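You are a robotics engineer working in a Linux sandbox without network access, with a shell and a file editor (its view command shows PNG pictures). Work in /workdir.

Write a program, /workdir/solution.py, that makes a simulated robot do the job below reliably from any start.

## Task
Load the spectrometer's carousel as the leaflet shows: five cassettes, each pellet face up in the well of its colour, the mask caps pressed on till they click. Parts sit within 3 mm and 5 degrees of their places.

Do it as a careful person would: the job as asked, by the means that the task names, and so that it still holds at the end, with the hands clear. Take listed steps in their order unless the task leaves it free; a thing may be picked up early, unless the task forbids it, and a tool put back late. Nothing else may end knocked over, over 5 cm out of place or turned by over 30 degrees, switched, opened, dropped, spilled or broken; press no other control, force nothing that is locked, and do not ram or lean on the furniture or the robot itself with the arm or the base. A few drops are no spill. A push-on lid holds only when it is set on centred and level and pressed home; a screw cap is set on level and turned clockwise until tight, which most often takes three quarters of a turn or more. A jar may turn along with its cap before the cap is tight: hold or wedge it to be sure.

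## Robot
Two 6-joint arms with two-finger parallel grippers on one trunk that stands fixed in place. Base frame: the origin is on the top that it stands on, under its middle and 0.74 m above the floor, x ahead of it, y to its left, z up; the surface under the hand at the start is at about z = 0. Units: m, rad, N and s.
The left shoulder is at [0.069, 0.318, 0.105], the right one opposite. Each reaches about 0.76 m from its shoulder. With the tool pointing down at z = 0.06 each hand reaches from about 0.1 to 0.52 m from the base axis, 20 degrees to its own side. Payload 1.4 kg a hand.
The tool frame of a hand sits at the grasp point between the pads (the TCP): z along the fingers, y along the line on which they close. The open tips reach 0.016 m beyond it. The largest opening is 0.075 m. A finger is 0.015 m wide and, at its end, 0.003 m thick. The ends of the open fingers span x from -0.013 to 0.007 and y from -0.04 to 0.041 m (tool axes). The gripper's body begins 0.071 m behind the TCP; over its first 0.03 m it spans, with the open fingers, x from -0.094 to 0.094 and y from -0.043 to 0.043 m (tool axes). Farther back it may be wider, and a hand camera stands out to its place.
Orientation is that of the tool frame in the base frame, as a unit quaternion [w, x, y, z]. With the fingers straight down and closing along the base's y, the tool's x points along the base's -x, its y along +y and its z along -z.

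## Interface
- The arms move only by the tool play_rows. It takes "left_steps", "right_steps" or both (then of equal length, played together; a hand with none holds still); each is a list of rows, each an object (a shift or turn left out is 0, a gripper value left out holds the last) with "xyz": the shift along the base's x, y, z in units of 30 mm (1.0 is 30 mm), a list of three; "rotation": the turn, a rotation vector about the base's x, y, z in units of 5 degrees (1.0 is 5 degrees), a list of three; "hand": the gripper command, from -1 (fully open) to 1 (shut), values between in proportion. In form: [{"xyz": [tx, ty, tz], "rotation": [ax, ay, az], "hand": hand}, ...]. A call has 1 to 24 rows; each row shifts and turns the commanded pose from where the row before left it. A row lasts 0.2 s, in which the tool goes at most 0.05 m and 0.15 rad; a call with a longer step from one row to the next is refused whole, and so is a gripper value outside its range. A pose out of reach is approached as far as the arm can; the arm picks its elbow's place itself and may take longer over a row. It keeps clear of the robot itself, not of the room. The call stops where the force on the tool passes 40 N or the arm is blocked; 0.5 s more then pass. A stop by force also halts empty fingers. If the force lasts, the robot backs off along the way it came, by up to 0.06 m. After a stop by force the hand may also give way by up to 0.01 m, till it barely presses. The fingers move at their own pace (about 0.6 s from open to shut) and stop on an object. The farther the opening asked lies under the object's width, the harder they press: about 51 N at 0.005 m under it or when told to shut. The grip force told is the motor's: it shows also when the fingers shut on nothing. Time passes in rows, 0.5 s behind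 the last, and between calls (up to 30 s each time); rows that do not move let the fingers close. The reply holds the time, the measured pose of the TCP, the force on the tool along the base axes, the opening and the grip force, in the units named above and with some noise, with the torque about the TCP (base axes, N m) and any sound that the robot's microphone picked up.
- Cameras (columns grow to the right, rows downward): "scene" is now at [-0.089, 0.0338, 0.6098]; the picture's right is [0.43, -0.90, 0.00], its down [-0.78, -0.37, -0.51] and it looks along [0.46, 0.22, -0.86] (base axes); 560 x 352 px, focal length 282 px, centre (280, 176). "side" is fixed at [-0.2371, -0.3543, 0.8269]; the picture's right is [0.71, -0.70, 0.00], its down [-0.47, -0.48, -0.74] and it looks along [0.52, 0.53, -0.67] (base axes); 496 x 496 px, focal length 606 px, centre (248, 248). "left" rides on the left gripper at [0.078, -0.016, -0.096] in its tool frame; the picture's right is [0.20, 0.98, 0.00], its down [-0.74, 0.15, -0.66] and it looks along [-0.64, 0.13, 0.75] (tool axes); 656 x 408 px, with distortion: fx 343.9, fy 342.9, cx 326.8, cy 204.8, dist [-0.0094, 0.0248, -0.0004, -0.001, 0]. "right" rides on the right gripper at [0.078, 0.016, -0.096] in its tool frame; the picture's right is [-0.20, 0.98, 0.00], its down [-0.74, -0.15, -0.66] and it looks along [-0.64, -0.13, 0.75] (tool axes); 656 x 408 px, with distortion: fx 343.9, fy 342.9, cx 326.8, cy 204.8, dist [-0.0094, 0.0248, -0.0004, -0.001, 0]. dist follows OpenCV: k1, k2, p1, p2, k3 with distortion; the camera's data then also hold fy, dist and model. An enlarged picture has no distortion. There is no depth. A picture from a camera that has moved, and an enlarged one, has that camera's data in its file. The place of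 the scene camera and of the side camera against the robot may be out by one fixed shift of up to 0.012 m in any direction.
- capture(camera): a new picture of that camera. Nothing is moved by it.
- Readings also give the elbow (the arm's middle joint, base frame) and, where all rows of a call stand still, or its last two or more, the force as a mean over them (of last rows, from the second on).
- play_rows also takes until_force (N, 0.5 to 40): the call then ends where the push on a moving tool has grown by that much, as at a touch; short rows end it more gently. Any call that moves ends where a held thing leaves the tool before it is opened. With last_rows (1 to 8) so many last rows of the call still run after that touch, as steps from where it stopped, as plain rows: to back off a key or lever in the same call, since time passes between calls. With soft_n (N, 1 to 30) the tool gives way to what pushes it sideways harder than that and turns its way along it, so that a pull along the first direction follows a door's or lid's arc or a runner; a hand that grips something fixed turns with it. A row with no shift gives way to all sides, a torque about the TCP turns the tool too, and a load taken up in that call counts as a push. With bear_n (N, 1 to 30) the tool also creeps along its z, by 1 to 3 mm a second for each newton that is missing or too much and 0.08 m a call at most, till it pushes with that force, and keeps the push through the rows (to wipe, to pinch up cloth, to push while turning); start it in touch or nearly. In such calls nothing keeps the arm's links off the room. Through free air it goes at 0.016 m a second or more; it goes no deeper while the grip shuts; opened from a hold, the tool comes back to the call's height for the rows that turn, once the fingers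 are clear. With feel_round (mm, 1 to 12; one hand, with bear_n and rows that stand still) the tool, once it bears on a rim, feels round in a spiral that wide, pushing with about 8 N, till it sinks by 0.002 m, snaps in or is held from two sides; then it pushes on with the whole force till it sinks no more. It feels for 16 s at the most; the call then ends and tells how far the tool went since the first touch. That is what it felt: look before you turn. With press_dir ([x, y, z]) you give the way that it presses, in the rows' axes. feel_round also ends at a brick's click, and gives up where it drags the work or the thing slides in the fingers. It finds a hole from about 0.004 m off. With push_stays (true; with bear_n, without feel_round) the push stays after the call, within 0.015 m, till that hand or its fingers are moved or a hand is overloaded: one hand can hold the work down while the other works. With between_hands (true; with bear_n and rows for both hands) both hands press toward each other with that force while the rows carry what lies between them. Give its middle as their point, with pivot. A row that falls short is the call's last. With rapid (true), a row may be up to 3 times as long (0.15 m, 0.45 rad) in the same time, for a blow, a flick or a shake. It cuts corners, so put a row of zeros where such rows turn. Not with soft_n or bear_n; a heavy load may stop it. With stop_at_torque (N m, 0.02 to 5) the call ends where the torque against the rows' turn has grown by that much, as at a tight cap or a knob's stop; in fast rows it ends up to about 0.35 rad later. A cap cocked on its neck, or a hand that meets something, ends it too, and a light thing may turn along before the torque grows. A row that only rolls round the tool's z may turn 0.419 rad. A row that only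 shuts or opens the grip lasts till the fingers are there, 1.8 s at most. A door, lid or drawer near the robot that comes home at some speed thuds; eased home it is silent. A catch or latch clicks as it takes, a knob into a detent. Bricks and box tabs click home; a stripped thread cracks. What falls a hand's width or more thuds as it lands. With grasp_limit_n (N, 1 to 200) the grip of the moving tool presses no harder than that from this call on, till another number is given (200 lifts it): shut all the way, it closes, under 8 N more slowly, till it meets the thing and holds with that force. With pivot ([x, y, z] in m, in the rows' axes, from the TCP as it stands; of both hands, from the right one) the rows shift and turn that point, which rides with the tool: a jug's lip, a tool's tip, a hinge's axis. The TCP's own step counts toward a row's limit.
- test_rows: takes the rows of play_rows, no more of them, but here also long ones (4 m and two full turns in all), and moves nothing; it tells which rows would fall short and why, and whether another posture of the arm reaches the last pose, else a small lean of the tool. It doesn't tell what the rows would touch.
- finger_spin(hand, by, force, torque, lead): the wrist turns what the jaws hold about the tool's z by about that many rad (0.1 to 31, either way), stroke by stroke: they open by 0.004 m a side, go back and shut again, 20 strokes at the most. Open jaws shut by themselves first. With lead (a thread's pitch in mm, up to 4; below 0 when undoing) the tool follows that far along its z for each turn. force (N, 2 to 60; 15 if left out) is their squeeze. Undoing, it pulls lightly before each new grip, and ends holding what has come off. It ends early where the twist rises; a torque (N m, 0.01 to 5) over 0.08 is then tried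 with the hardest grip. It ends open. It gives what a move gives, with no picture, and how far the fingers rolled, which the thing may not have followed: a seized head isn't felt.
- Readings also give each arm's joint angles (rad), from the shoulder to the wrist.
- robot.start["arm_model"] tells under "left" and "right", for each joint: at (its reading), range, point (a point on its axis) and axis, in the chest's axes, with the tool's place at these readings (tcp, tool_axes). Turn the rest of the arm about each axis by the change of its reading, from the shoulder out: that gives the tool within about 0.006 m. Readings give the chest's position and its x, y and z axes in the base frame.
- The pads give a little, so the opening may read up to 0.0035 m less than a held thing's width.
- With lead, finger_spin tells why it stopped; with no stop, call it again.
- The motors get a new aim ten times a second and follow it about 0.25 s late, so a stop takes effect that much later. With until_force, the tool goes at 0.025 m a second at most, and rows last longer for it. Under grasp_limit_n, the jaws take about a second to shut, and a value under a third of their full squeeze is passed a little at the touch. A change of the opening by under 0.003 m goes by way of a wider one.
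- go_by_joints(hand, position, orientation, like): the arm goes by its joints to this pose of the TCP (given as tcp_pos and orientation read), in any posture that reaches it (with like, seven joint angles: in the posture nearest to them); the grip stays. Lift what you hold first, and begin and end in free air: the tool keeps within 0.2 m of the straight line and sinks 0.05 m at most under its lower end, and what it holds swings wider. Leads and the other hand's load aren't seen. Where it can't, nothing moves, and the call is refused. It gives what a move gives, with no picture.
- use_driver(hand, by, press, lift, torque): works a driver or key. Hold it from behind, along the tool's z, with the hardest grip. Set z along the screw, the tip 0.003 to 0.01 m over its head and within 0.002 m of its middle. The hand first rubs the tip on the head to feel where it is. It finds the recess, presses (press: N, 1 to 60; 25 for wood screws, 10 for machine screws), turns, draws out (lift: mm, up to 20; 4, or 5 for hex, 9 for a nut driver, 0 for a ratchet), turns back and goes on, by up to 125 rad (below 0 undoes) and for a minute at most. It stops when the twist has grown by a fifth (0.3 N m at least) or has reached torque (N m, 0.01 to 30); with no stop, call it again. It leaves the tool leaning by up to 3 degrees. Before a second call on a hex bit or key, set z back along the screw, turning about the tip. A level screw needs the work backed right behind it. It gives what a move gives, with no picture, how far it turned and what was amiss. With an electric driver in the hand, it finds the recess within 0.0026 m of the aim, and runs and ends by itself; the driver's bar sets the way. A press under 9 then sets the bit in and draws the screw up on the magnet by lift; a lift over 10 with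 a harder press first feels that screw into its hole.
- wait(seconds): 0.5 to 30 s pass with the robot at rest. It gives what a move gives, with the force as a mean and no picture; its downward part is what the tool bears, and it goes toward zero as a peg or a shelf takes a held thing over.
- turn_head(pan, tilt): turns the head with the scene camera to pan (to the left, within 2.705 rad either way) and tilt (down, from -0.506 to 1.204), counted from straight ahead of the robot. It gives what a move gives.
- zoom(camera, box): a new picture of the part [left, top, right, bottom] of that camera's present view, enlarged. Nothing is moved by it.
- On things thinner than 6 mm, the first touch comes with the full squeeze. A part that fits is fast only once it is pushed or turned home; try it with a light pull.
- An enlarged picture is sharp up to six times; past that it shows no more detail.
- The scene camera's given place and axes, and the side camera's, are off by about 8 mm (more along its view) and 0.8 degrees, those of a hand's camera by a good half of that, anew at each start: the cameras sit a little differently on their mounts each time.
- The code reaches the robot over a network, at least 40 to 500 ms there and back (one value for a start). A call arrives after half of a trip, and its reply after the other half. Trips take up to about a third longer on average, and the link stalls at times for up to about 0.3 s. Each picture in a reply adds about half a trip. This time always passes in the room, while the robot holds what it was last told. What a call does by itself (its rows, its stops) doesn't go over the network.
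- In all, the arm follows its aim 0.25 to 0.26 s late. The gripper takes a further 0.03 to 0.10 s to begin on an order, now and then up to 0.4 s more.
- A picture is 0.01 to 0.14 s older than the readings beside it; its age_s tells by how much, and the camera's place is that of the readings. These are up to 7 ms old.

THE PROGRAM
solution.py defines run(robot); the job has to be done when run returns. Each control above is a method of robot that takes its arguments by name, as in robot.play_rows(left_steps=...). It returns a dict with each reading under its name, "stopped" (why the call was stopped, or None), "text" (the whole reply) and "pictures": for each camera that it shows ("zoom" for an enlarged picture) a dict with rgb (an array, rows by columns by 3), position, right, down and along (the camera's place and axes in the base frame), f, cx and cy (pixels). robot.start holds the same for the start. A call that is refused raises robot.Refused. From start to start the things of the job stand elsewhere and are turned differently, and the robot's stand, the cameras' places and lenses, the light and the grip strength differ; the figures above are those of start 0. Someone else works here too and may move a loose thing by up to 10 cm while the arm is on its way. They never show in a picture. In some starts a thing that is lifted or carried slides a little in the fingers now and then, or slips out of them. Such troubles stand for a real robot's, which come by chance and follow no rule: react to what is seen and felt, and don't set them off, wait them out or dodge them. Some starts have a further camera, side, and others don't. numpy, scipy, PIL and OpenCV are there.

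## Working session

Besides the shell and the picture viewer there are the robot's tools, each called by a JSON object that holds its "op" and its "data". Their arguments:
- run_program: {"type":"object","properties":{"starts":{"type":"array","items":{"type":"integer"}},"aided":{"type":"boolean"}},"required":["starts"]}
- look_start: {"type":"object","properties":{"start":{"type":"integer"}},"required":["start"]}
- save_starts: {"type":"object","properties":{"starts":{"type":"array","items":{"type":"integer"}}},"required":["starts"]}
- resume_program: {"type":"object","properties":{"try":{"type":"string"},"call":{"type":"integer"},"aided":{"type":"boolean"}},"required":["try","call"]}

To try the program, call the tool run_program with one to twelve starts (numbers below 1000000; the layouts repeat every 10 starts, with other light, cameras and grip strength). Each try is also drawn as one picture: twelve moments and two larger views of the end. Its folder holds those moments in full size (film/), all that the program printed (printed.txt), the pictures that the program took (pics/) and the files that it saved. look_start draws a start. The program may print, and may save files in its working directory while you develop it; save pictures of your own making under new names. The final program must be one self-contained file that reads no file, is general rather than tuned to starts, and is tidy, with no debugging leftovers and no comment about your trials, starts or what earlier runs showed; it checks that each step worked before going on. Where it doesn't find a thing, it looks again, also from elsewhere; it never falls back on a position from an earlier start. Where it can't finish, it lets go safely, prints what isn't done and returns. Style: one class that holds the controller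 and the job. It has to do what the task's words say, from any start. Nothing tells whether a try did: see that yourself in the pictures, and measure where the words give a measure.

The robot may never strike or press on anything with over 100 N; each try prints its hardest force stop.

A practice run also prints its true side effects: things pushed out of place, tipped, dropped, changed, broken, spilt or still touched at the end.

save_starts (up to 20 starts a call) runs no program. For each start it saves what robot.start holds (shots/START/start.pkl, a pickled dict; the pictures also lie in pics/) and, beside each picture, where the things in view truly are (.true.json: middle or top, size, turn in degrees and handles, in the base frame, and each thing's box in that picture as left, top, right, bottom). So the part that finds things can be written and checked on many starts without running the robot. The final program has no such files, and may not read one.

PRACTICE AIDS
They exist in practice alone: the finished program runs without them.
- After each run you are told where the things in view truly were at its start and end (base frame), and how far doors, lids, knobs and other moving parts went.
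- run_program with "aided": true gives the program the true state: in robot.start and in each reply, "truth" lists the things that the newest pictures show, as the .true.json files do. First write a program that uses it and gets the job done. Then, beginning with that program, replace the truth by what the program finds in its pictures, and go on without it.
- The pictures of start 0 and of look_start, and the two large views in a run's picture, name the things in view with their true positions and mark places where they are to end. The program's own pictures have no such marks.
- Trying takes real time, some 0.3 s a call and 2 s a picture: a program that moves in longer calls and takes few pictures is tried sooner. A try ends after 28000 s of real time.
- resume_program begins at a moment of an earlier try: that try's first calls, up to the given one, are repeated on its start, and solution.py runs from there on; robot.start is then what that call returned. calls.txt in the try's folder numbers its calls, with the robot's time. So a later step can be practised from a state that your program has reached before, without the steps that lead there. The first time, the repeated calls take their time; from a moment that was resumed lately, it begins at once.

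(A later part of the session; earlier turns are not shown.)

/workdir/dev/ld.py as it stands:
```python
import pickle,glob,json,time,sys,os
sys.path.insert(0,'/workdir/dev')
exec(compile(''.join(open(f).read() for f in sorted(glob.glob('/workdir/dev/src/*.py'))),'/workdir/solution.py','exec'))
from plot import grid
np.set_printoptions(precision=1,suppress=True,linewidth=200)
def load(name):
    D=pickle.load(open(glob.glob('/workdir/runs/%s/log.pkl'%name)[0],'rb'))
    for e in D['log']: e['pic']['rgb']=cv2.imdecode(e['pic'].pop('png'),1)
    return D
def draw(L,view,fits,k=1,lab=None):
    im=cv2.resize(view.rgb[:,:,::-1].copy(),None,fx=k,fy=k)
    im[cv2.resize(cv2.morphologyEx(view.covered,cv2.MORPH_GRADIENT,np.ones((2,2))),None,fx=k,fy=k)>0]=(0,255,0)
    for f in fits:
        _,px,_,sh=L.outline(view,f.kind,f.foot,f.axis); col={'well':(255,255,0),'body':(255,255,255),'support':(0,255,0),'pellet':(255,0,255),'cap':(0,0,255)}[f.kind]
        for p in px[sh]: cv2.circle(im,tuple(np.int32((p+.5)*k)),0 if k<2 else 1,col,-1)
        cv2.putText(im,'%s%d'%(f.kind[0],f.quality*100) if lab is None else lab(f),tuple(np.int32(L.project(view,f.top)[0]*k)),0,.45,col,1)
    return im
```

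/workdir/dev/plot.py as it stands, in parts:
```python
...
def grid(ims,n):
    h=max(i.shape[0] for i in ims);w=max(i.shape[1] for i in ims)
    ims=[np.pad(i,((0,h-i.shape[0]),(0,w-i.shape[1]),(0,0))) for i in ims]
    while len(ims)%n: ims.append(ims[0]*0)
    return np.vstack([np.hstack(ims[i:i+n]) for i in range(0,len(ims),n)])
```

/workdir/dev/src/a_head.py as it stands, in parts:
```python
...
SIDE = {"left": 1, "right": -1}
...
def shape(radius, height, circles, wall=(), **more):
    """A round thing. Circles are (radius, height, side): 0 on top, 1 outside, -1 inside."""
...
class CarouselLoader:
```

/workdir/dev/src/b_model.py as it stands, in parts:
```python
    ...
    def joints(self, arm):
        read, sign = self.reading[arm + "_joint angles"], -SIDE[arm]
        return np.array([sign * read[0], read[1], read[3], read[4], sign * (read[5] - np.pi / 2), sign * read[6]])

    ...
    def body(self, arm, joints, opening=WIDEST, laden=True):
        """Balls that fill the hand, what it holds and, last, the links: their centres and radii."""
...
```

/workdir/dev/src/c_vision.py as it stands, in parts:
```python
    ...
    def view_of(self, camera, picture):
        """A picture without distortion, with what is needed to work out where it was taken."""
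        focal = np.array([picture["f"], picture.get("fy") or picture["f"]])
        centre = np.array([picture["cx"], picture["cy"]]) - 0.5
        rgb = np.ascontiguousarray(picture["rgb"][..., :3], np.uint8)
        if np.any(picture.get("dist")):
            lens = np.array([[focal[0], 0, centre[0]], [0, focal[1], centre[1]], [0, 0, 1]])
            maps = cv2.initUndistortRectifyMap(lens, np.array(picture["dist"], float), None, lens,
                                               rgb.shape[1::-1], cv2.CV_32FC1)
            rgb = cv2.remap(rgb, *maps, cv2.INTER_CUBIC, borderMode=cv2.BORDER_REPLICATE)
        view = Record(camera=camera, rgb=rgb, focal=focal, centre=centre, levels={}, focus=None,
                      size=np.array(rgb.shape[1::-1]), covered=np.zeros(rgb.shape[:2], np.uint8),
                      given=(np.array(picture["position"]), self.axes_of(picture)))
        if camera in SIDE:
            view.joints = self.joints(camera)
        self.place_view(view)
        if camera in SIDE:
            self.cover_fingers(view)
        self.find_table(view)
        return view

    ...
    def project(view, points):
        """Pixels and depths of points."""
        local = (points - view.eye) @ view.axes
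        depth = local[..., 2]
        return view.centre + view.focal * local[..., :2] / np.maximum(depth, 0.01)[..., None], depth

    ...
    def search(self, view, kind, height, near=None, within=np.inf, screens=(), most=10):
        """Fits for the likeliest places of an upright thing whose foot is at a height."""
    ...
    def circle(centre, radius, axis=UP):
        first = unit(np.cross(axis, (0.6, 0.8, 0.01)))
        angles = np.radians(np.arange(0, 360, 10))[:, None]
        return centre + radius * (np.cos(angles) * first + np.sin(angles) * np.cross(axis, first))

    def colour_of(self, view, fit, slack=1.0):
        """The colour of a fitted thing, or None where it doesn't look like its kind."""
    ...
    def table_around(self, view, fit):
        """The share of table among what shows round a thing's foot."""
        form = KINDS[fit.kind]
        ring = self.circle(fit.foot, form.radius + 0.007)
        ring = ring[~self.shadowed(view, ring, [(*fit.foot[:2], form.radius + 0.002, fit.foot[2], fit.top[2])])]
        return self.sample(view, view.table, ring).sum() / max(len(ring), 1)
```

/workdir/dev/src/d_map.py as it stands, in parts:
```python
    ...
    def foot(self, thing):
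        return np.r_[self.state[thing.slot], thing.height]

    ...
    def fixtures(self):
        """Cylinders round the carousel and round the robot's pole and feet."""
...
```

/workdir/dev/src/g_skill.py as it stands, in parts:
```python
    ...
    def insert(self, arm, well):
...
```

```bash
            swing = max(swings, key=lambda swing: min(gap(FOLDED + swing * SWING), 0.09) - 0.005 * abs(swing - now[0]))
            self.travel(other, FOLDED + swing * SWING, alone=True)

    def travel(self, arm, goal, opening=None, onward=(), alone=False):
        """Takes an arm to a posture through free air, if it can also go onward from there."""
        trouble = f"the {arm} arm has no free way"
        for path in self.route(arm, goal, self.reading[arm + "_opening"] if opening is None else opening)[:3]:
            if not alone:
                self.make_room(arm, [*path, *onward])
            try:
                self.check_way(arm, [*path, *onward])
            except RuntimeError as error:
                trouble = error
                continue
            return self.follow(arm, path, opening)
        raise RuntimeError(trouble)
E
cat > g_skill.py <<'E'

    # ---------------------------------------------------------------- handling the parts

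    def hover(self, stance, floor=CRUISE):
        """Goes to a posture above a stance from which the hand's camera sees the place."""
        arm = stance.arm
        above = self.raised(arm, stance.joints, self.headroom(arm, stance.joints, floor))[0]
        place, axes = self.pose(arm, above)
        back = axes[:, 2] * (1, 1, 0)
        lookout = self.solve(arm, place - unit(back) * 0.1 * max(0, norm(back) - 0.3), axes)
        opening = None if self.held[arm] else stance.opening
        if self.risks(arm, lookout[None], stance.opening, self.obstacles())[0] > 2:
            lookout = above
        self.travel(arm, lookout, opening, [above, stance.joints])

    def lower(self, arm, goal, height):
        """Goes over a posture, then straight down to a height above it."""
        start = max(height, self.pose(arm)[0][2] - self.pose(arm, goal)[0][2])
        heights = height + (start - height) * np.linspace(1, 0, 4 + int((start - height) / 0.008)) ** 1.5
        path = self.raised(arm, goal, heights)
        self.follow(arm, [*self.eased([self.joints(arm), path[0]]), *path[1:]])

    def sight(self, plan):
        """Hovers over the part of a plan and finds it afresh; returns how far its place was off."""
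        part = plan.hold.part
        expected = self.foot(part)
        self.hover(plan)
        if part not in self.look(plan.arm, ORDER, focus=expected).seen:
            part.score -= 2
            if part.score <= 0:
                self.lose(part)
            raise RuntimeError(f"a {part.kind} isn't where it was")
        return self.foot(part) - expected

    def pick(self, grasp):
        arm, hold, part = grasp.arm, grasp.hold, grasp.hold.part
        self.sight(grasp)
        form, foot, axes = KINDS[part.kind], self.foot(part), self.pose(arm, grasp.joints)[1]
        goal, cylinders = self.solve(arm, foot - axes @ hold.foot, axes), self.obstacles([part])
        if self.risks(arm, goal[None], grasp.opening, cylinders)[0] > grasp.cost + 3:
            raise RuntimeError(f"a {part.kind} needs another grasp")
        height = form.height - form.hold + 0.004
        self.lower(arm, goal, height)
        place, axes = self.pose(arm, self.raised(arm, goal, height)[0])
        self.settle(arm, hold.foot, place + axes @ hold.foot, 0.2 * (grasp.opening - 2 * form.radius))
        self.lower(arm, goal, 0)
        self.settle(arm, hold.foot, foot, 0.0012)
        if abs(self.grip(arm, 0) + 0.0013 - 2 * form.radius) > 0.003:
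            self.grip(arm, grasp.opening)
            self.set_down(part, foot, 0.01)
            raise RuntimeError(f"the fingers missed a {part.kind}")
        place, axes = self.pose(arm)
        self.held[arm] = Record(part=part, foot=(foot - place) @ axes * (1, 0, 1), aside=grasp.aside,
                                axis=unit(part.axis @ axes * (1, 0, 1)))
        self.forget(part)
        away = sum((unit(foot - (x, y, foot[2])) for x, y, radius, low, top in cylinders
                    if np.hypot(*(foot[:2] - (x, y))) < radius + form.radius + 0.003 and low < 0.03 and top > foot[2] + 0.005),
                   np.zeros(3))
        beside = self.solve(arm, place + 0.005 * unit(away) + 0.0005 * UP, axes)
        if away.any() and np.isfinite(beside).all():
            self.follow(arm, np.linspace(self.joints(arm), beside, 3)[1:])
        self.rise(arm)
        self.check_hold(arm)

    def check_hold(self, arm):
        if self.reading[arm + "_opening"] < 0.008:
            raise RuntimeError(f"a {self.held[arm].part.kind} slipped out of the fingers")

    def drag(self, plan):
        arm, part = plan.arm, plan.hold.part
        shift = self.sight(plan)
        place, axes = self.pose(arm, plan.joints)
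        path = self.solve(arm, place + shift + np.linspace(0, 1, 9)[:, None] * plan.stroke, np.tile(axes, (9, 1, 1)))
        if not np.isfinite(path).all():
            raise RuntimeError(f"a {part.kind} needs another stroke")
        self.lower(arm, path[0], 0.01)
        place, axes = self.pose(arm, self.raised(arm, path[0], 0.01)[0])
        self.settle(arm, PAD, place + axes @ PAD, 0.002)
        self.follow(arm, [*self.raised(arm, path[0], [0.006, 0.003]), *path], push=-KINDS[part.kind].drag * UP)
        self.set_down(part, self.foot(part) + 0.7 * plan.stroke, 0.012)
        self.rise(arm)

    def measure_hold(self, view):
        """Finds in a picture how the part lies in the fingers."""
        arm = view.camera
        hold, (place, axes) = self.held[arm], self.pose(arm)
        form, (foot, axis) = KINDS[hold.part.kind], self.held_pose(arm)
        fit = self.fit(view, hold.part.kind, foot, axis, lean=0.06)
        if not fit or fit.quality < 0.5:
            raise RuntimeError(f"the {hold.part.kind} in the fingers isn't recognised")
        miss = fit.top - foot - form.height * axis
        known = np.eye(3) * (0.0008 if norm(miss) < 0.0025 else 0.004) ** 2
        top = fit.top - fit.spread @ np.linalg.solve(known + fit.spread, miss)
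        hold.axis = unit(fit.axis @ axes * (1, 0, 1))
        hold.foot = (top - place) @ axes - form.height * hold.axis

    def release(self, stance, foot, spread, floor=CRUISE):
        """Opens the fingers round a part that stands at a place and lifts the hand off it."""
        arm, part = stance.arm, stance.hold.part
        self.send(arm, [self.joints(arm)])
        self.grip(arm, stance.opening)
        self.held[arm] = None
        self.set_down(part, foot, spread)
        self.rise(arm, floor)

    def set_aside(self, arm):
        stance = self.plan_aside(arm)
        if not stance:
            raise RuntimeError("there is no free place on the table")
        self.hover(stance)
        self.check_hold(arm)
        self.lower(arm, stance.joints, 0.002)
        self.follow(arm, [stance.joints], push=-0.5 * UP)
        self.release(stance, self.held_pose(arm)[0] * (1, 1, 0), 0.004)
        self.look(arm)

    def insert(self, arm, well):
        hold, part = self.held[arm], self.held[arm].part
        form, stance = KINDS[part.kind], self.placing(hold, well)
        below = (well.stack or [well])[-1]
        floor = max(self.top(below)[2] + 0.024, CRUISE)
        self.hover(stance, floor)
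        self.check_hold(arm)
        view = self.look(arm)
        self.measure_hold(view)
        if below not in view.seen:
            raise RuntimeError(f"the {below.kind} of the {well.colour} well isn't seen")
        stance = self.placing(hold, well)
        if not stance:
            raise RuntimeError(f"the {part.kind} lies awkwardly in the fingers")
        seat = np.r_[self.foot(below if part.kind != "cap" else well.stack[0])[:2], form.seat]
        axes = self.pose(arm, stance.joints)[1]
        goal = self.solve(arm, seat - axes @ hold.foot, axes)
        for entry in form.entries:
            self.enter(arm, goal, seat, entry - form.seat)
        self.seat(arm, goal, seat)
        self.release(stance, seat, 0.004, max(floor, form.seat + form.height + 0.012))
        part.well = well
        well.stack.append(part)
        self.check_seat(arm, well)

    def enter(self, arm, goal, seat, height):
        """Aims the held part at a guide whose mouth is at a height above its seat, and starts it in."""
        point, reach = self.held[arm].foot, self.polar(arm, seat)[1] - 0.02
        mouth = self.raised(arm, goal, height - 0.001)[0]
        self.lower(arm, mouth - 0.005 / reach * SHOULDER, 0)
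        ahead = self.settle(arm, point, seat + (height - 0.001) * UP, 0.0005, ahead=0.005 / reach)
        ahead += min(0.004, height - 0.001) / reach
        self.follow(arm, self.joints(arm) + np.linspace(0.25, 1, 4)[:, None] * ahead * SHOULDER)

    def seat(self, arm, goal, seat):
        """Lowers the held part onto its seat; a cap is pressed until it clicks."""
        kind, self.snapped = self.held[arm].part.kind, False
        height = self.held_pose(arm)[0][2] - seat[2]
        if height > 0.003:
            self.follow(arm, self.raised(arm, goal, np.linspace(height, 0, 2 + int(height / 0.004))[1:]))
        for force in (4, 10, 16, 24) if kind == "cap" else (1,):
            self.follow(arm, [self.joints(arm)], push=-force * UP)
            if self.snapped and force > 4:
                break
        if self.held_pose(arm)[0][2] > seat[2] + 0.0035 and not self.snapped:
            raise RuntimeError(f"the {kind} didn't go in")

    def check_seat(self, arm, well):
        """Looks whether the part that was put in last sits centred and level."""
        part = well.stack[-1]
        view = self.look(arm)
        if part in view.seen and norm((self.foot(part) - self.foot(well))[:2]) < 0.003:
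            part.failures = 0
            return
        raise RuntimeError(f"the {part.kind} in the {well.colour} well doesn't sit right")
E
cat > h_job.py <<'E'

    # ---------------------------------------------------------------- the job

    def missing(self):
        """The kinds of which fewer than five are known."""
        known = [thing.kind for thing in self.things] + [hold.part.kind for hold in self.held.values() if hold]
        return [kind for kind in ("cap", "support", "body", "pellet", "well") if known.count(kind) < 5]

    def survey(self, swing):
        """Folds both arms aside and looks over the whole table with the scene camera."""
        for arm in SIDE:
            self.travel(arm, FOLDED + SWING * SIDE[arm] * swing, alone=True)
        size = np.array(self.robot.start["pictures"]["scene"]["rgb"].shape[1::-1])
        half = size / 2 * min(1, self.robot.start["pictures"]["scene"]["f"] / 620)
        middle = np.r_[size / 2 - half, size / 2 + half]
        low = np.r_[size[0] / 2 - 1.3 * half[0], size[1] - 2.6 * half[1], size[0] / 2 + 1.3 * half[0], size[1]]
        tiles = [(pan, 1.17, middle) for pan in (0.55, -0.55)] + [(pan, 0.76, middle) for pan in (-1.2, -0.6, 0, 0.6, 1.2)]
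        tiles += [(1.6, 1.17, middle), (1.4, 1.2, low), (-1.4, 1.2, low), (-1.6, 1.17, middle)]
        for pan, tilt, box in tiles:
            self.reading = self.robot.turn_head(pan=pan, tilt=tilt)
            self.look("scene", ("cap", "support", "body", "pellet", "well"),
                      [int(edge) for edge in np.clip(box, 0, np.tile(size, 2))])

    def viewpoints(self, arm, bearings, reaches, headings):
        """The postures above the table, at all these combinations, that are clear of everything."""
        bearing, reach, heading = (grid.ravel() for grid in np.meshgrid(bearings, reaches, headings, indexing="ij"))
        places = self.base(arm) + reach[:, None] * turn(2, bearing)[..., 0] + 0.135 * UP
        joints = self.solve(arm, places, attitude(bearing + heading, np.interp(reach, (0.3, 0.5), (0.05, 0.3))))
        joints = joints[np.isfinite(joints).all(-1)]
        if len(joints):
            known, unknown, _ = self.gaps(arm, joints, WIDEST, self.obstacles())
            joints = joints[(known > 0.015) & (unknown > 0.015)]
        return joints

    def calibrate(self, arm):
        """Shows a hand's camera the known things from several postures, which tells the arm's errors."""
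        if arm in self.calibrated:
            return
        bearing, reach = self.polar(arm, self.carousel())
        reaches, views = min(reach, 0.44) * np.array([1, 0.85, 0.7, 0.55]), []
        postures = [FOLDED + SWING * bearing]
        for swing, heading in ((0, 0), (-0.25, 0.9), (0.25, -0.9)):
            postures += list(self.viewpoints(arm, bearing + swing, reaches, heading)[:1])
        for posture in postures:
            self.travel(arm, posture, WIDEST)
            views.append(self.look(arm, self.missing()))
        self.find_fingertips(views)
        self.calibrated.append(arm)

    def explore(self):
        """Looks with a hand's camera at the part of the table where most is still in doubt."""
        table = np.zeros(self.bare.shape, np.uint8)
        cv2.fillConvexPoly(table, cv2.convexHull(cv2.findNonZero(np.uint8(self.bare))), 1)
        doubt = self.doubt * table * (self.in_reach(GROUND) & ~self.taken())
        cells = np.argsort(-doubt, axis=None)[:1500]
        points, doubt, plans = GROUND.reshape(-1, 3)[cells] + 0.01 * UP, doubt.ravel()[cells], []
        for arm in SIDE:
            view = self.view_of(arm, self.robot.start["pictures"][arm])
            screens = [cylinder for cylinder in self.obstacles() if cylinder[4] > 0.015]
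            for joints in self.viewpoints(arm, np.arange(-2.4, 2.5, 0.3), (0.17, 0.3, 0.45), (0, -0.9, 0.9, -1.6, 1.6)):
                view.joints = joints
                self.place_view(view)
                pixels, depth = self.project(view, points)
                shown = (depth > 0.05) & (norm(points - view.eye) < 0.45) & self.open_at(view, pixels, 30)
                gain = doubt[shown][~self.shadowed(view, points[shown], screens)].sum()
                gain *= (1 if arm in self.calibrated else 0.3) / (4 + norm(joints - self.joints(arm)))
                shunned = any(other == arm and norm(joints - posture) < 0.1 for other, posture in self.shunned)
                plans.append(Record(arm=arm, joints=joints, cost=-gain * (not shunned)))
        plan = self.cheapest(plans)
        self.shunned.append((plan.arm, plan.joints))
        self.calibrate(plan.arm)
        self.travel(plan.arm, plan.joints, WIDEST)
        self.look(plan.arm, self.missing())

    def next_wells(self):
        """The kind of part that is due, and the wells that lack it, the far ones first."""
        wells = sorted(self.loose("well"), key=lambda well: -self.polar(self.main_arm(), self.foot(well))[1])
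        stage = min(len(well.stack) for well in wells)
        return (ORDER[stage], [well for well in wells if len(well.stack) == stage]) if stage < len(ORDER) else (None, [])

    def fetch(self, kind, wells):
        """Takes up a part that is due, or makes one easier to take."""
        main = self.main_arm()
        parts = sorted(self.loose(kind), key=lambda part: part.failures + self.polar(main, self.foot(part))[1])
        pairs = [(part, well) for well in wells for part in parts if part.colour in ("plain", well.colour)]
        if not pairs:
            return self.explore()
        plan = next(filter(None, (self.plan(part, well) for part, well in pairs[:5])), None)
        plan = plan or next(filter(None, (self.plan_clearing(part) for part, _ in pairs[:5])), None)
        if not plan:
            raise RuntimeError(f"no hand can get at a {kind}")
        if plan.arm not in self.calibrated:
            return self.calibrate(plan.arm)
        try:
            (self.pick if plan.stroke is None else self.drag)(plan)
        except RuntimeError:
            self.shunned.append((plan.arm, plan.joints))
            plan.hold.part.failures += 1
            raise

    def deliver(self, arm, kind, wells):
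        """Puts the held part in its well, or on the table where it has to be gripped anew."""
        hold = self.held[arm]
        wells = [well for well in wells if hold.part.kind == kind and hold.part.colour in ("plain", well.colour)]
        well = not hold.aside and next((well for well in wells if self.placing(hold, well)), None)
        if not well:
            return self.set_aside(arm)
        try:
            self.insert(arm, well)
        except RuntimeError:
            hold.part.failures += 1
            hold.aside = hold.part.failures % 3 == 0
            raise

    def recover(self):
        """Lifts both hands clear after a mishap and notes what has left the fingers."""
        for arm in SIDE:
            if self.held[arm] and self.reading[arm + "_opening"] < 0.008:
                self.doubt += np.exp(-(norm(GROUND - self.pose(arm)[0] * (1, 1, 0)) / 0.12) ** 2)
                self.held[arm] = None
            over = len(self.loose("well")) == 5 and norm((self.pose(arm)[0] - self.carousel())[:2]) < DISC_RADIUS
            self.rise(arm, 0.09 if over else CRUISE)

    def load(self):
        self.view_of("scene", self.robot.start["pictures"]["scene"])
        for arm in SIDE:
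            self.take_up(arm)
            self.follow(arm, self.eased([self.joints(arm), FOLDED + SWING * self.joints(arm)[0]]))
        self.survey(1.1)
        self.calibrate(self.main_arm())
        for _ in range(10):
            if self.missing():
                self.explore()
        mishaps = 0
        for _ in range(150):
            kind, wells = self.next_wells()
            if not wells or mishaps > 12:
                break
            try:
                arm = next((arm for arm in SIDE if self.held[arm]), None)
                self.deliver(arm, kind, wells) if arm else self.fetch(kind, wells)
            except RuntimeError as error:
                print(f"Trying again: {error}")
                mishaps += 1
                self.recover()
        for arm in SIDE:
            self.travel(arm, FOLDED + SWING * SIDE[arm] * 1.1, alone=True)
E
cat > z_run.py <<'E'


def run(robot):
    CarouselLoader(robot).load()
E
python3 - <<'E'
def sub(f,a,b,n=1):
    s=open(f).read(); assert a in s,(f,a); open(f,'w').write(s.replace(a,b,n))
sub('b_model.py','''        balls = np.vstack([self.hand_points(opening), (0.091, -0.019 * SIDE[arm], -0.111, 0.019)])
''','''        balls = np.vstack([self.hand_points(opening), (0.091, -0.019 * SIDE[arm], -0.111, 0.019)])
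        if self.held[arm] and laden:
            hold = self.held[arm]
            rim = self.circle(hold.foot, KINDS[hold.part.kind].radius, hold.axis)[::3]
            balls = np.vstack([balls, np.pad(rim, ((0, 0), (0, 1)))])
''')
sub('b_model.py','def body(self, arm, joints, opening=WIDEST):','def body(self, arm, joints, opening=WIDEST, laden=True):')
sub('f_plan.py','''    def gaps(self, arm, joints, opening, cylinders):''','''    def gaps(self, arm, joints, opening, cylinders, laden=True):''')
sub('f_plan.py','centres, radii = self.body(arm, joints, opening)\n','centres, radii = self.body(arm, joints, opening, laden)\n')
sub('f_plan.py','known, unknown, lowest = self.gaps(arm, joints, opening, cylinders)','known, unknown, lowest = self.gaps(arm, joints, opening, cylinders, laden=False)')
sub('a_head.py','''def attitude(heading, lean, roll=0.0):''','''def attitude(heading, lean, roll=0.0):''')
sub('d_map.py','''cv2.circle(mask, self.cell(np.array([x, y]))[::-1], int''','''cv2.circle(mask, [int(at) for at in self.cell(np.array([x, y]))[::-1]], int''')
E
cd ..; sed -i "s/L.brightest\[e\['cam'\]\]=np.maximum.*; cnt/V[e['cam']].append(v); cnt/; s/L.find_fingertips(v)/L.find_fingertips(V[e['cam']])/; s/cnt={'left':0,'right':0}/cnt={'left':0,'right':0}; V={'left':[],'right':[]}/" to.py; export OMP_NUM_THREADS=1 OPENBLAS_NUM_THREADS=1; time python3 to.py 10 11 12 13 14 15 16 17 18 19 | cut -c1-250
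```

```text
== 10
 12 lost [('well', 'black', [0.37, 0.346])]
 count [5, 5, 5, 5, 5] scores 4344444442444444444441221 miss [('white ore pellet', [0.342, -0.016])]
 res med 0.6 max 1.2 scale 0.9990 rot 0.12 shift (2.6-5.2j) t 40
 left base (16.2+4.5j) z -1.8 tilt [ 0.4 -0.7] off [ 0.4  0.3  0.2  3.3  2.2 -1.6] flex [ 0.6  0.2 22.   0.6] mount [-0.  -0.3 -3. ] [ 0.6  0.1 -0.5]
== 11
 6 lost [('pellet', 'white', [0.285, -0.358])]
 count [5, 5, 5, 5, 5] scores 4444444444444444444444444 miss []
 res med 0.5 max 1.0 scale 1.0008 rot -0.06 shift (0.4+5.9j) t 40
 left base (0.7+2.1j) z -1.3 tilt [ 0.1 -0.4] off [ 0.4 -0.3  0.3 -0.5  1.4 -0.9] flex [ 0.8  0.4 11.4  1.3] mount [ 5.8  2.6 -8.5] [-0.3 -0.4  0.5]
== 12
 9 lost [('pellet', 'red', [0.037, 0.087])]
 12 lost [('well', 'white', [0.373, 0.174])]
 count [5, 5, 5, 5, 5] scores 4444444444444444444444344 miss []
 res med 0.6 max 1.2 scale 0.9991 rot -0.04 shift (3.5-2.8j) t 35
 left base (-8.1+2.6j) z 0.6 tilt [ 0.2 -0.5] off [ 0.7  0.  -0.2 -1.7  2.3  1.5] flex [ 0.8  0.  17.1  2.1] mount [ 6.4  0.4 -5.1] [ 0.5  0.1 -0.4]
== 13
 12 lost [('well', 'white', [0.296, 0.229])]
 19 lost [('pellet', 'white', [0.615, -0.204])]
 count [5, 2, 5, 5, 5] scores 4444444444444444442111 miss [('cassette body', [0.194, 0.365]), ('cassette body', [0.448, 0.783]), ('cassette body', [0.304, 0.731])]
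 res med 0.4 max 1.7 scale 0.9988 rot -0.04 shift (-1+4.7j) t 35
 left base (11.8+0.1j) z -3.1 tilt [ 0.1 -0.9] off [-0.1  0.5 -0.1  2.6 -0.2  0.2] flex [ 0.8  0.1 11.7 -1.7] mount [ 1.6 -4.   2.9] [ 0.  -0.2  0.3]
== 14
 9 lost [('pellet', 'green', [0.071, 0.114])]
 12 lost [('well', 'orange', [0.383, 0.133])]
 count [5, 5, 5, 5, 5] scores 4444443444443444444443332 miss []
 res med 0.4 max 1.1 scale 0.9995 rot 0.03 shift (-6.7-0.7j) t 43
 left base (8.2-2.5j) z 1.2 tilt [ 0.  -1.5] off [-0.1  0.9  0.1  1.3 -0.6  3. ] flex [ 0.8  0.2 25.1  1.9] mount [-5.  -5.2  0.1] [ 0.4  0.5 -0.8]
== 15
 count [5, 5, 5, 3, 4] scores 4444444244444444444422 miss [('orange ore pellet', [0.754, -0.403]), ('black ore pellet', [0.566, -0.515])]
 res med 0.5 max 0.8 scale 0.9993 rot -0.17 shift (-9.3-3.1j) t 46
 right base (-3.9-0.1j) z 2.7 tilt [ 0.2 -1. ] off [ 0.5  0.5  0.2 -1.8  1.2  2.6] flex [ 0.9  0.2 14.5 -1.3] mount [-0.  -1.3  1.5] [ 0.1  0.2 -0.5]
== 16
 12 lost [('well', 'green', [0.412, 0.342])]
 count [5, 5, 5, 5, 5] scores 4444444444444444244214341 miss []
 res med 0.7 max 2.3 scale 0.9979 rot -0.11 shift (-10.2-3.3j) t 40
 left base (-12.2-1.3j) z 0.6 tilt [-0.1 -0.6] off [ 0.1  0.3  0.1 -3.2 -0.2  0.3] flex [0.3 0.1 9.6 0.9] mount [ 3.4  0.7 -5.7] [ 0.3 -0.1  0.3]
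== 17
 9 lost [('cap', 'plain', [0.102, 0.113])]
 12 lost [('well', 'orange', [0.375, 0.127])]
 20 lost [('support', 'plain', [0.571, 0.291])]
 count [5, 5, 5, 5, 5] scores 4444444444344444444432421 miss [('pellet support', [0.572, 0.297])]
 res med 1.0 max 2.4 scale 0.9970 rot 0.05 shift (2.3+5.4j) t 43
 left base (-1.1-1.2j) z 0.7 tilt [ 0.1 -0.6] off [-0.5 -0.1  0.1 -0.5 -1.5 -1.6] flex [ 0.7  0.2 17.4  2.8] mount [-1.3  1.2  7.1] [ 0.3  0.2 -0.2]
== 18
 12 lost [('well', 'orange', [0.38, 0.126]), ('pellet', 'black', [0.264, -0.228])]
 count [5, 5, 5, 5, 5] scores 4444444444444443444444341 miss []
 res med 0.8 max 2.5 scale 0.9972 rot 0.04 shift (-3.4+6j) t 40
 left base (22.9-0.7j) z -5.8 tilt [ 0.6 -0.3] off [-0.5 -0.1 -0.5  6.3 -0.7  3.4] flex [ 0.9 -0.5 24.7  2.8] mount [-1.7  2.8 -3.1] [-0.2 -0.2 -0.5]
== 19
 12 lost [('support', 'plain', [0.219, 0.132])]
 count [5, 5, 5, 5, 5] scores 4443444444444442444434234 miss []
 res med 0.5 max 1.2 scale 1.0002 rot 0.03 shift (0.2+5.6j) t 35
 right base (8.5+5.8j) z -0.8 tilt [ 0.3 -0.9] off [ 0.8  0.4 -0.   1.8  3.4 -2.5] flex [ 1.1  0.1 12.   0.2] mount [-1.   3.6 -3.4] [ 0.  -0.3  0.6]
real	3m20.845s
user	6m25.727s
sys	0m7.742s
```

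```bash
cd /workdir/dev; export OMP_NUM_THREADS=1 OPENBLAS_NUM_THREADS=1; cat > tc.py <<'E'
from ld import *
def cyl(L,v,im,C,k,col=(0,255,255)):
    for x,y,r,a,b in C:
        for z in(a,b):
            p,d=L.project(v,L.circle(np.array([x,y,z]),r))
            if d.min()>.03: cv2.polylines(im,[np.int32((p+.5)*k)],True,col,1)
if __name__=='__main__':
  ims=[]
  for n,idx in((14,(9,11,12,22)),(10,(3,10,11,'side')),(15,(13,22,12,'side'))):
    D=load('012_start%d'%n); L=CarouselLoader(Record(start=D['start'])); L.__dict__.update(pickle.load(open('/tmp/L%d.pkl'%n,'rb'))); L.last_view=dict.fromkeys(['left','right','scene'])
    for i in idx:
        if i=='side':
            if 'side' not in D['start']['pictures']: continue
            L.reading=D['start']; L.state[60:]=0; v=L.view_of('scene',D['start']['pictures']['side'])
        else: e=D['log'][i]; L.reading=e['r']; v=L.view_of(e['cam'],e['pic'])
        im=v.rgb[:,:,::-1].copy(); cyl(L,v,im,L.fixtures(),1)
        for a in SIDE:
            if a!=v.camera:
                c,r=L.body(a,L.joints(a)); p,d=L.project(v,c)
                for pp,dd,rr in zip(p,d,r):
                    if dd>.05: cv2.circle(im,tuple(np.int32(pp)),int(rr*v.focal[0]/dd),(0,0,255),1)
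        ims.append(cv2.resize(im,(640,int(640*im.shape[0]/im.shape[1])))[:420])
  cv2.imwrite('/tmp/a.png',grid(ims,3))
E
python3 tc.py
```

```text
(no output)
```

View /tmp/a.png

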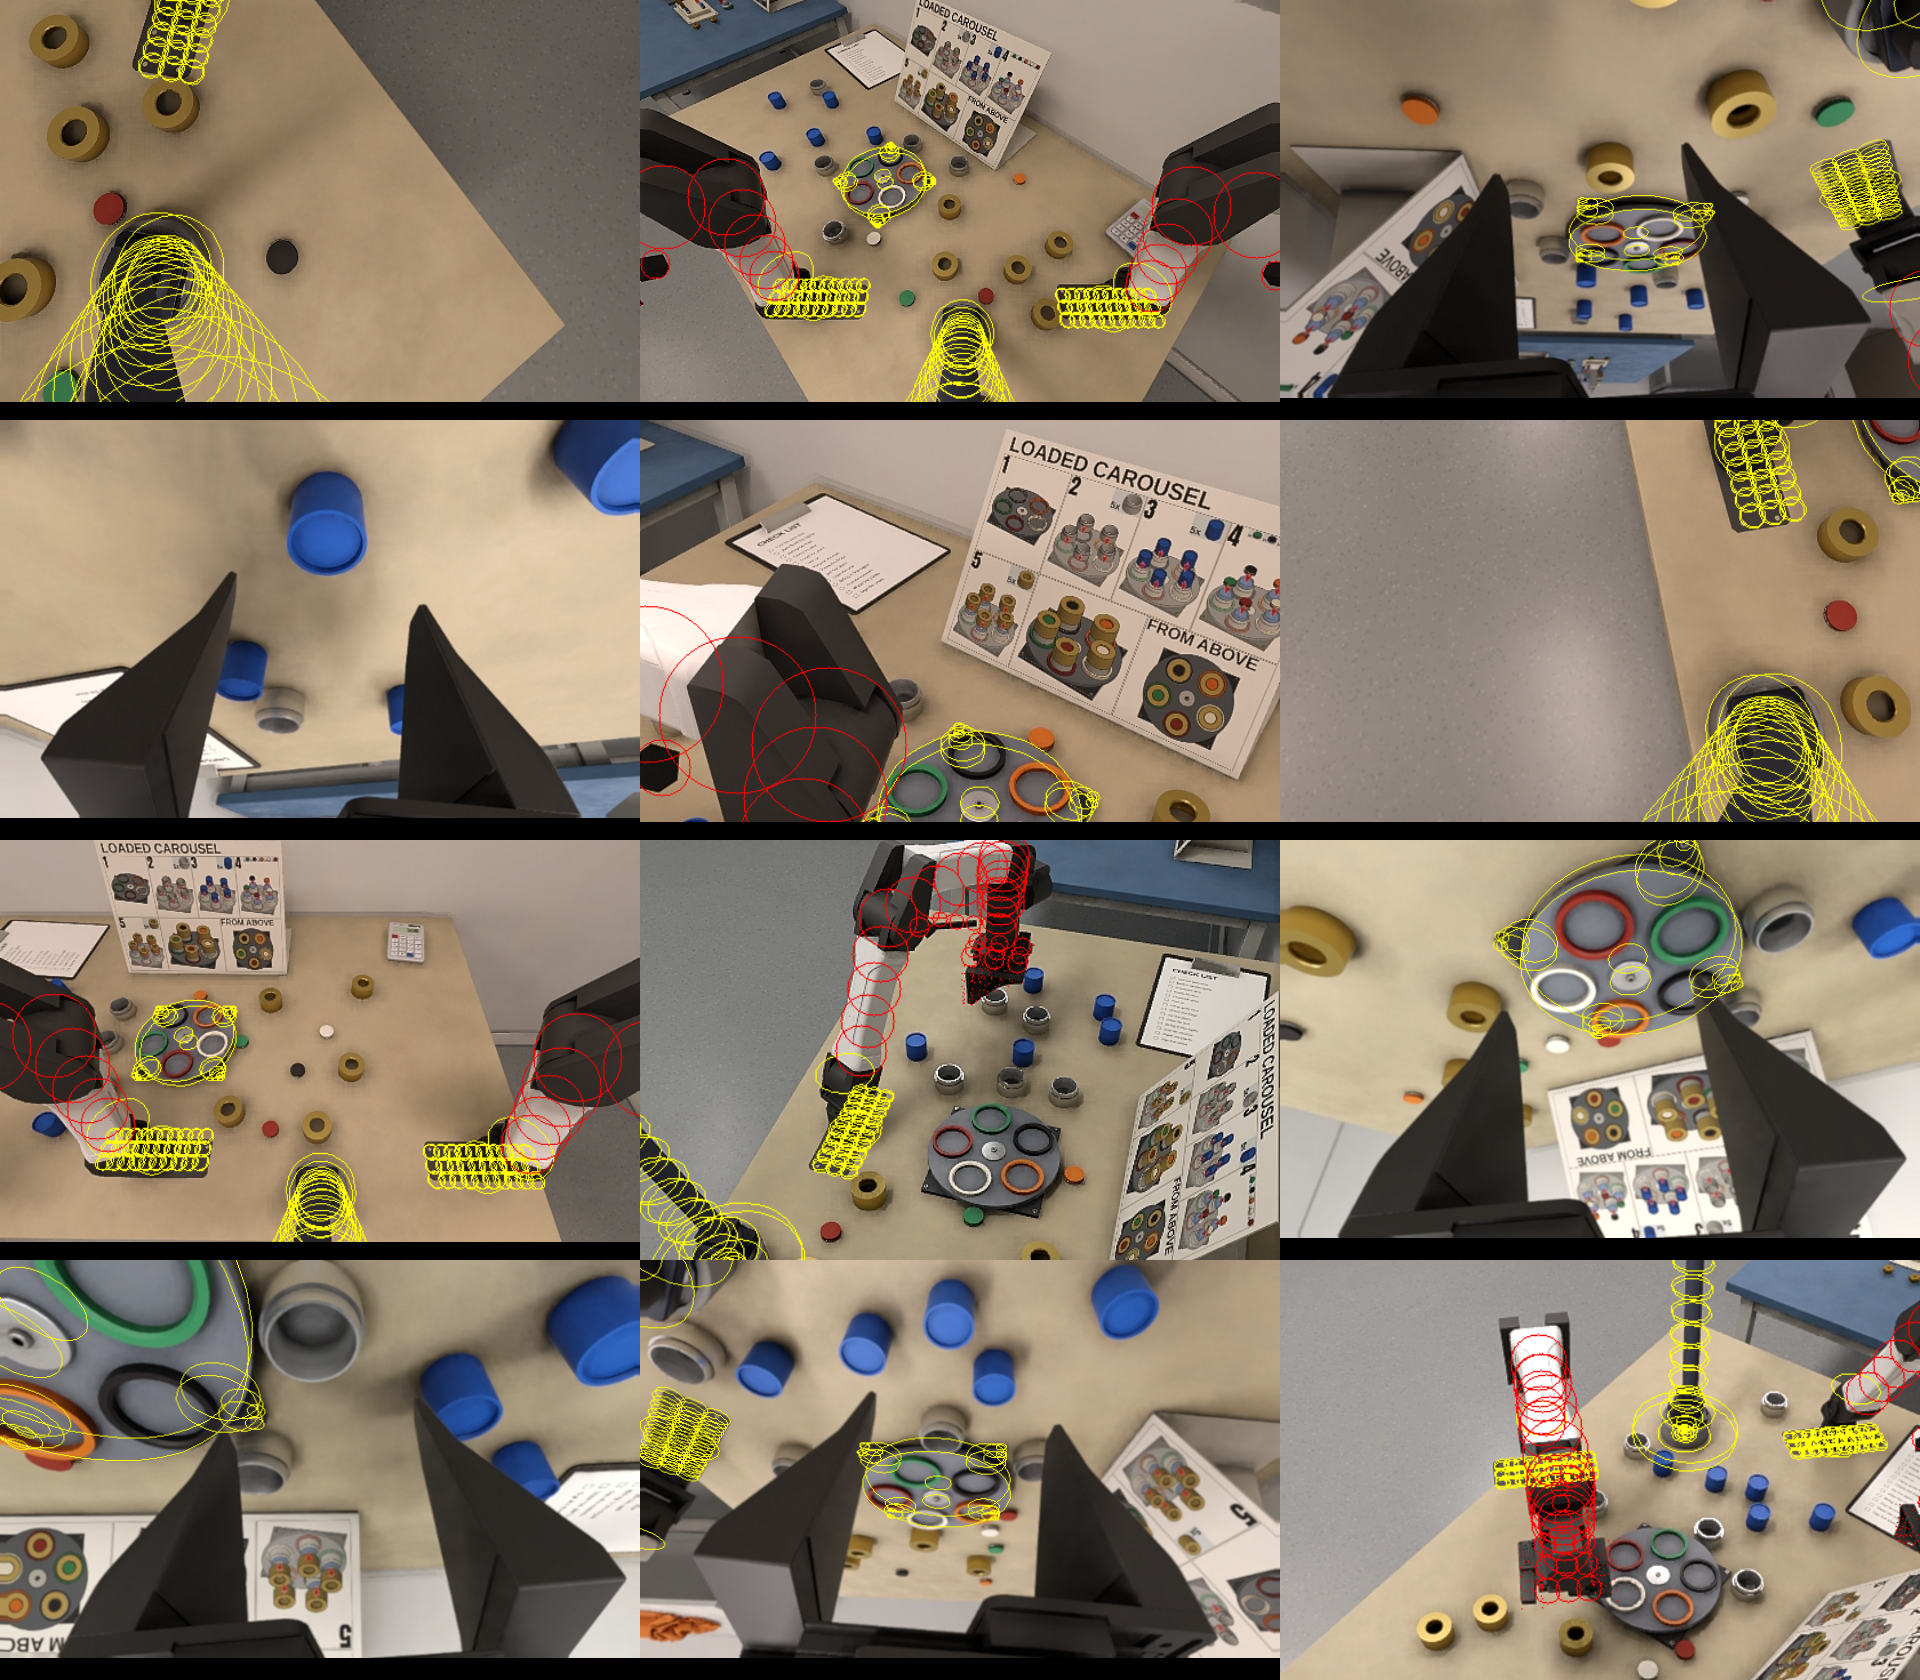

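```bash
cd /workdir/dev; export OMP_NUM_THREADS=1 OPENBLAS_NUM_THREADS=1; cat > /tmp/x.py <<'E'
import sys; sys.path.insert(0,'/workdir/dev')
from ld import *
from scipy.optimize import least_squares
np.set_printoptions(precision=3)
# head pivot
D=load('012_start10'); print([ (e['r']['head pan, tilt'],np.array(e['pic']['position'])) for e in D['log'][:12]])
ims=[]
for n in(10,11,13):
    D=load('012_start%d'%n); L=CarouselLoader(Record(start=D['start'])); L.__dict__.update(pickle.load(open('/tmp/L%d.pkl'%n,'rb'))); L.last_view=dict.fromkeys(['left','right','scene'])
    for i,e in enumerate(D['log']):
        if e['tag'] not in('tile','low','fold','near'): continue
        L.reading=e['r']; v=L.view_of(e['cam'],e['pic'])
        for f in L.search(v,'pellet',0):
            if f.quality>.5 and f.shown>.6 and L.colour_of(v,f)=='white':
                u,d=L.project(v,f.top); k=v.focal[0]*.0157/d*3; im=draw(L,v,[f],3,lambda f:'')
                im=cv2.resize(cv2.getRectSubPix(im,(int(k*6),int(k*6)),tuple(u*3)),(170,170),interpolation=cv2.INTER_AREA); cv2.putText(im,'%d/%d q%d t%d z%d'%(n,i,f.quality*100,L.table_around(v,f)*100,f.foot[2]*1e3),(0,10),0,.42,(0,0,255)); ims.append(im)
cv2.imwrite('/tmp/a.png',grid(ims,10))
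E
python3 /tmp/x.py
```

```text
[([-1.201, 0.681], array([-0.123, -0.096,  0.643])), ([-0.599, 0.681], array([-0.075, -0.058,  0.643])), ([-0.002, 0.679], array([-0.057, -0.   ,  0.643])), ([0.6, 0.679], array([-0.075,  0.058,  0.643])), ([1.203, 0.679], array([-0.123,  0.096,  0.643])), ([1.602, 1.131], array([-0.162,  0.07 ,  0.603])), ([0.552, 1.131], array([-0.1  ,  0.037,  0.603])), ([-0.55, 1.131], array([-0.1  , -0.037,  0.603])), ([-1.6, 1.131], array([-0.162, -0.07 ,  0.603])), ([-1.4, 1.199], array([-0.149, -0.063,  0.598])), ([1.4, 1.199], array([-0.149,  0.063,  0.598])), ([0.0, 1.0], array([-0.078, -0.   ,  0.613]))]
```

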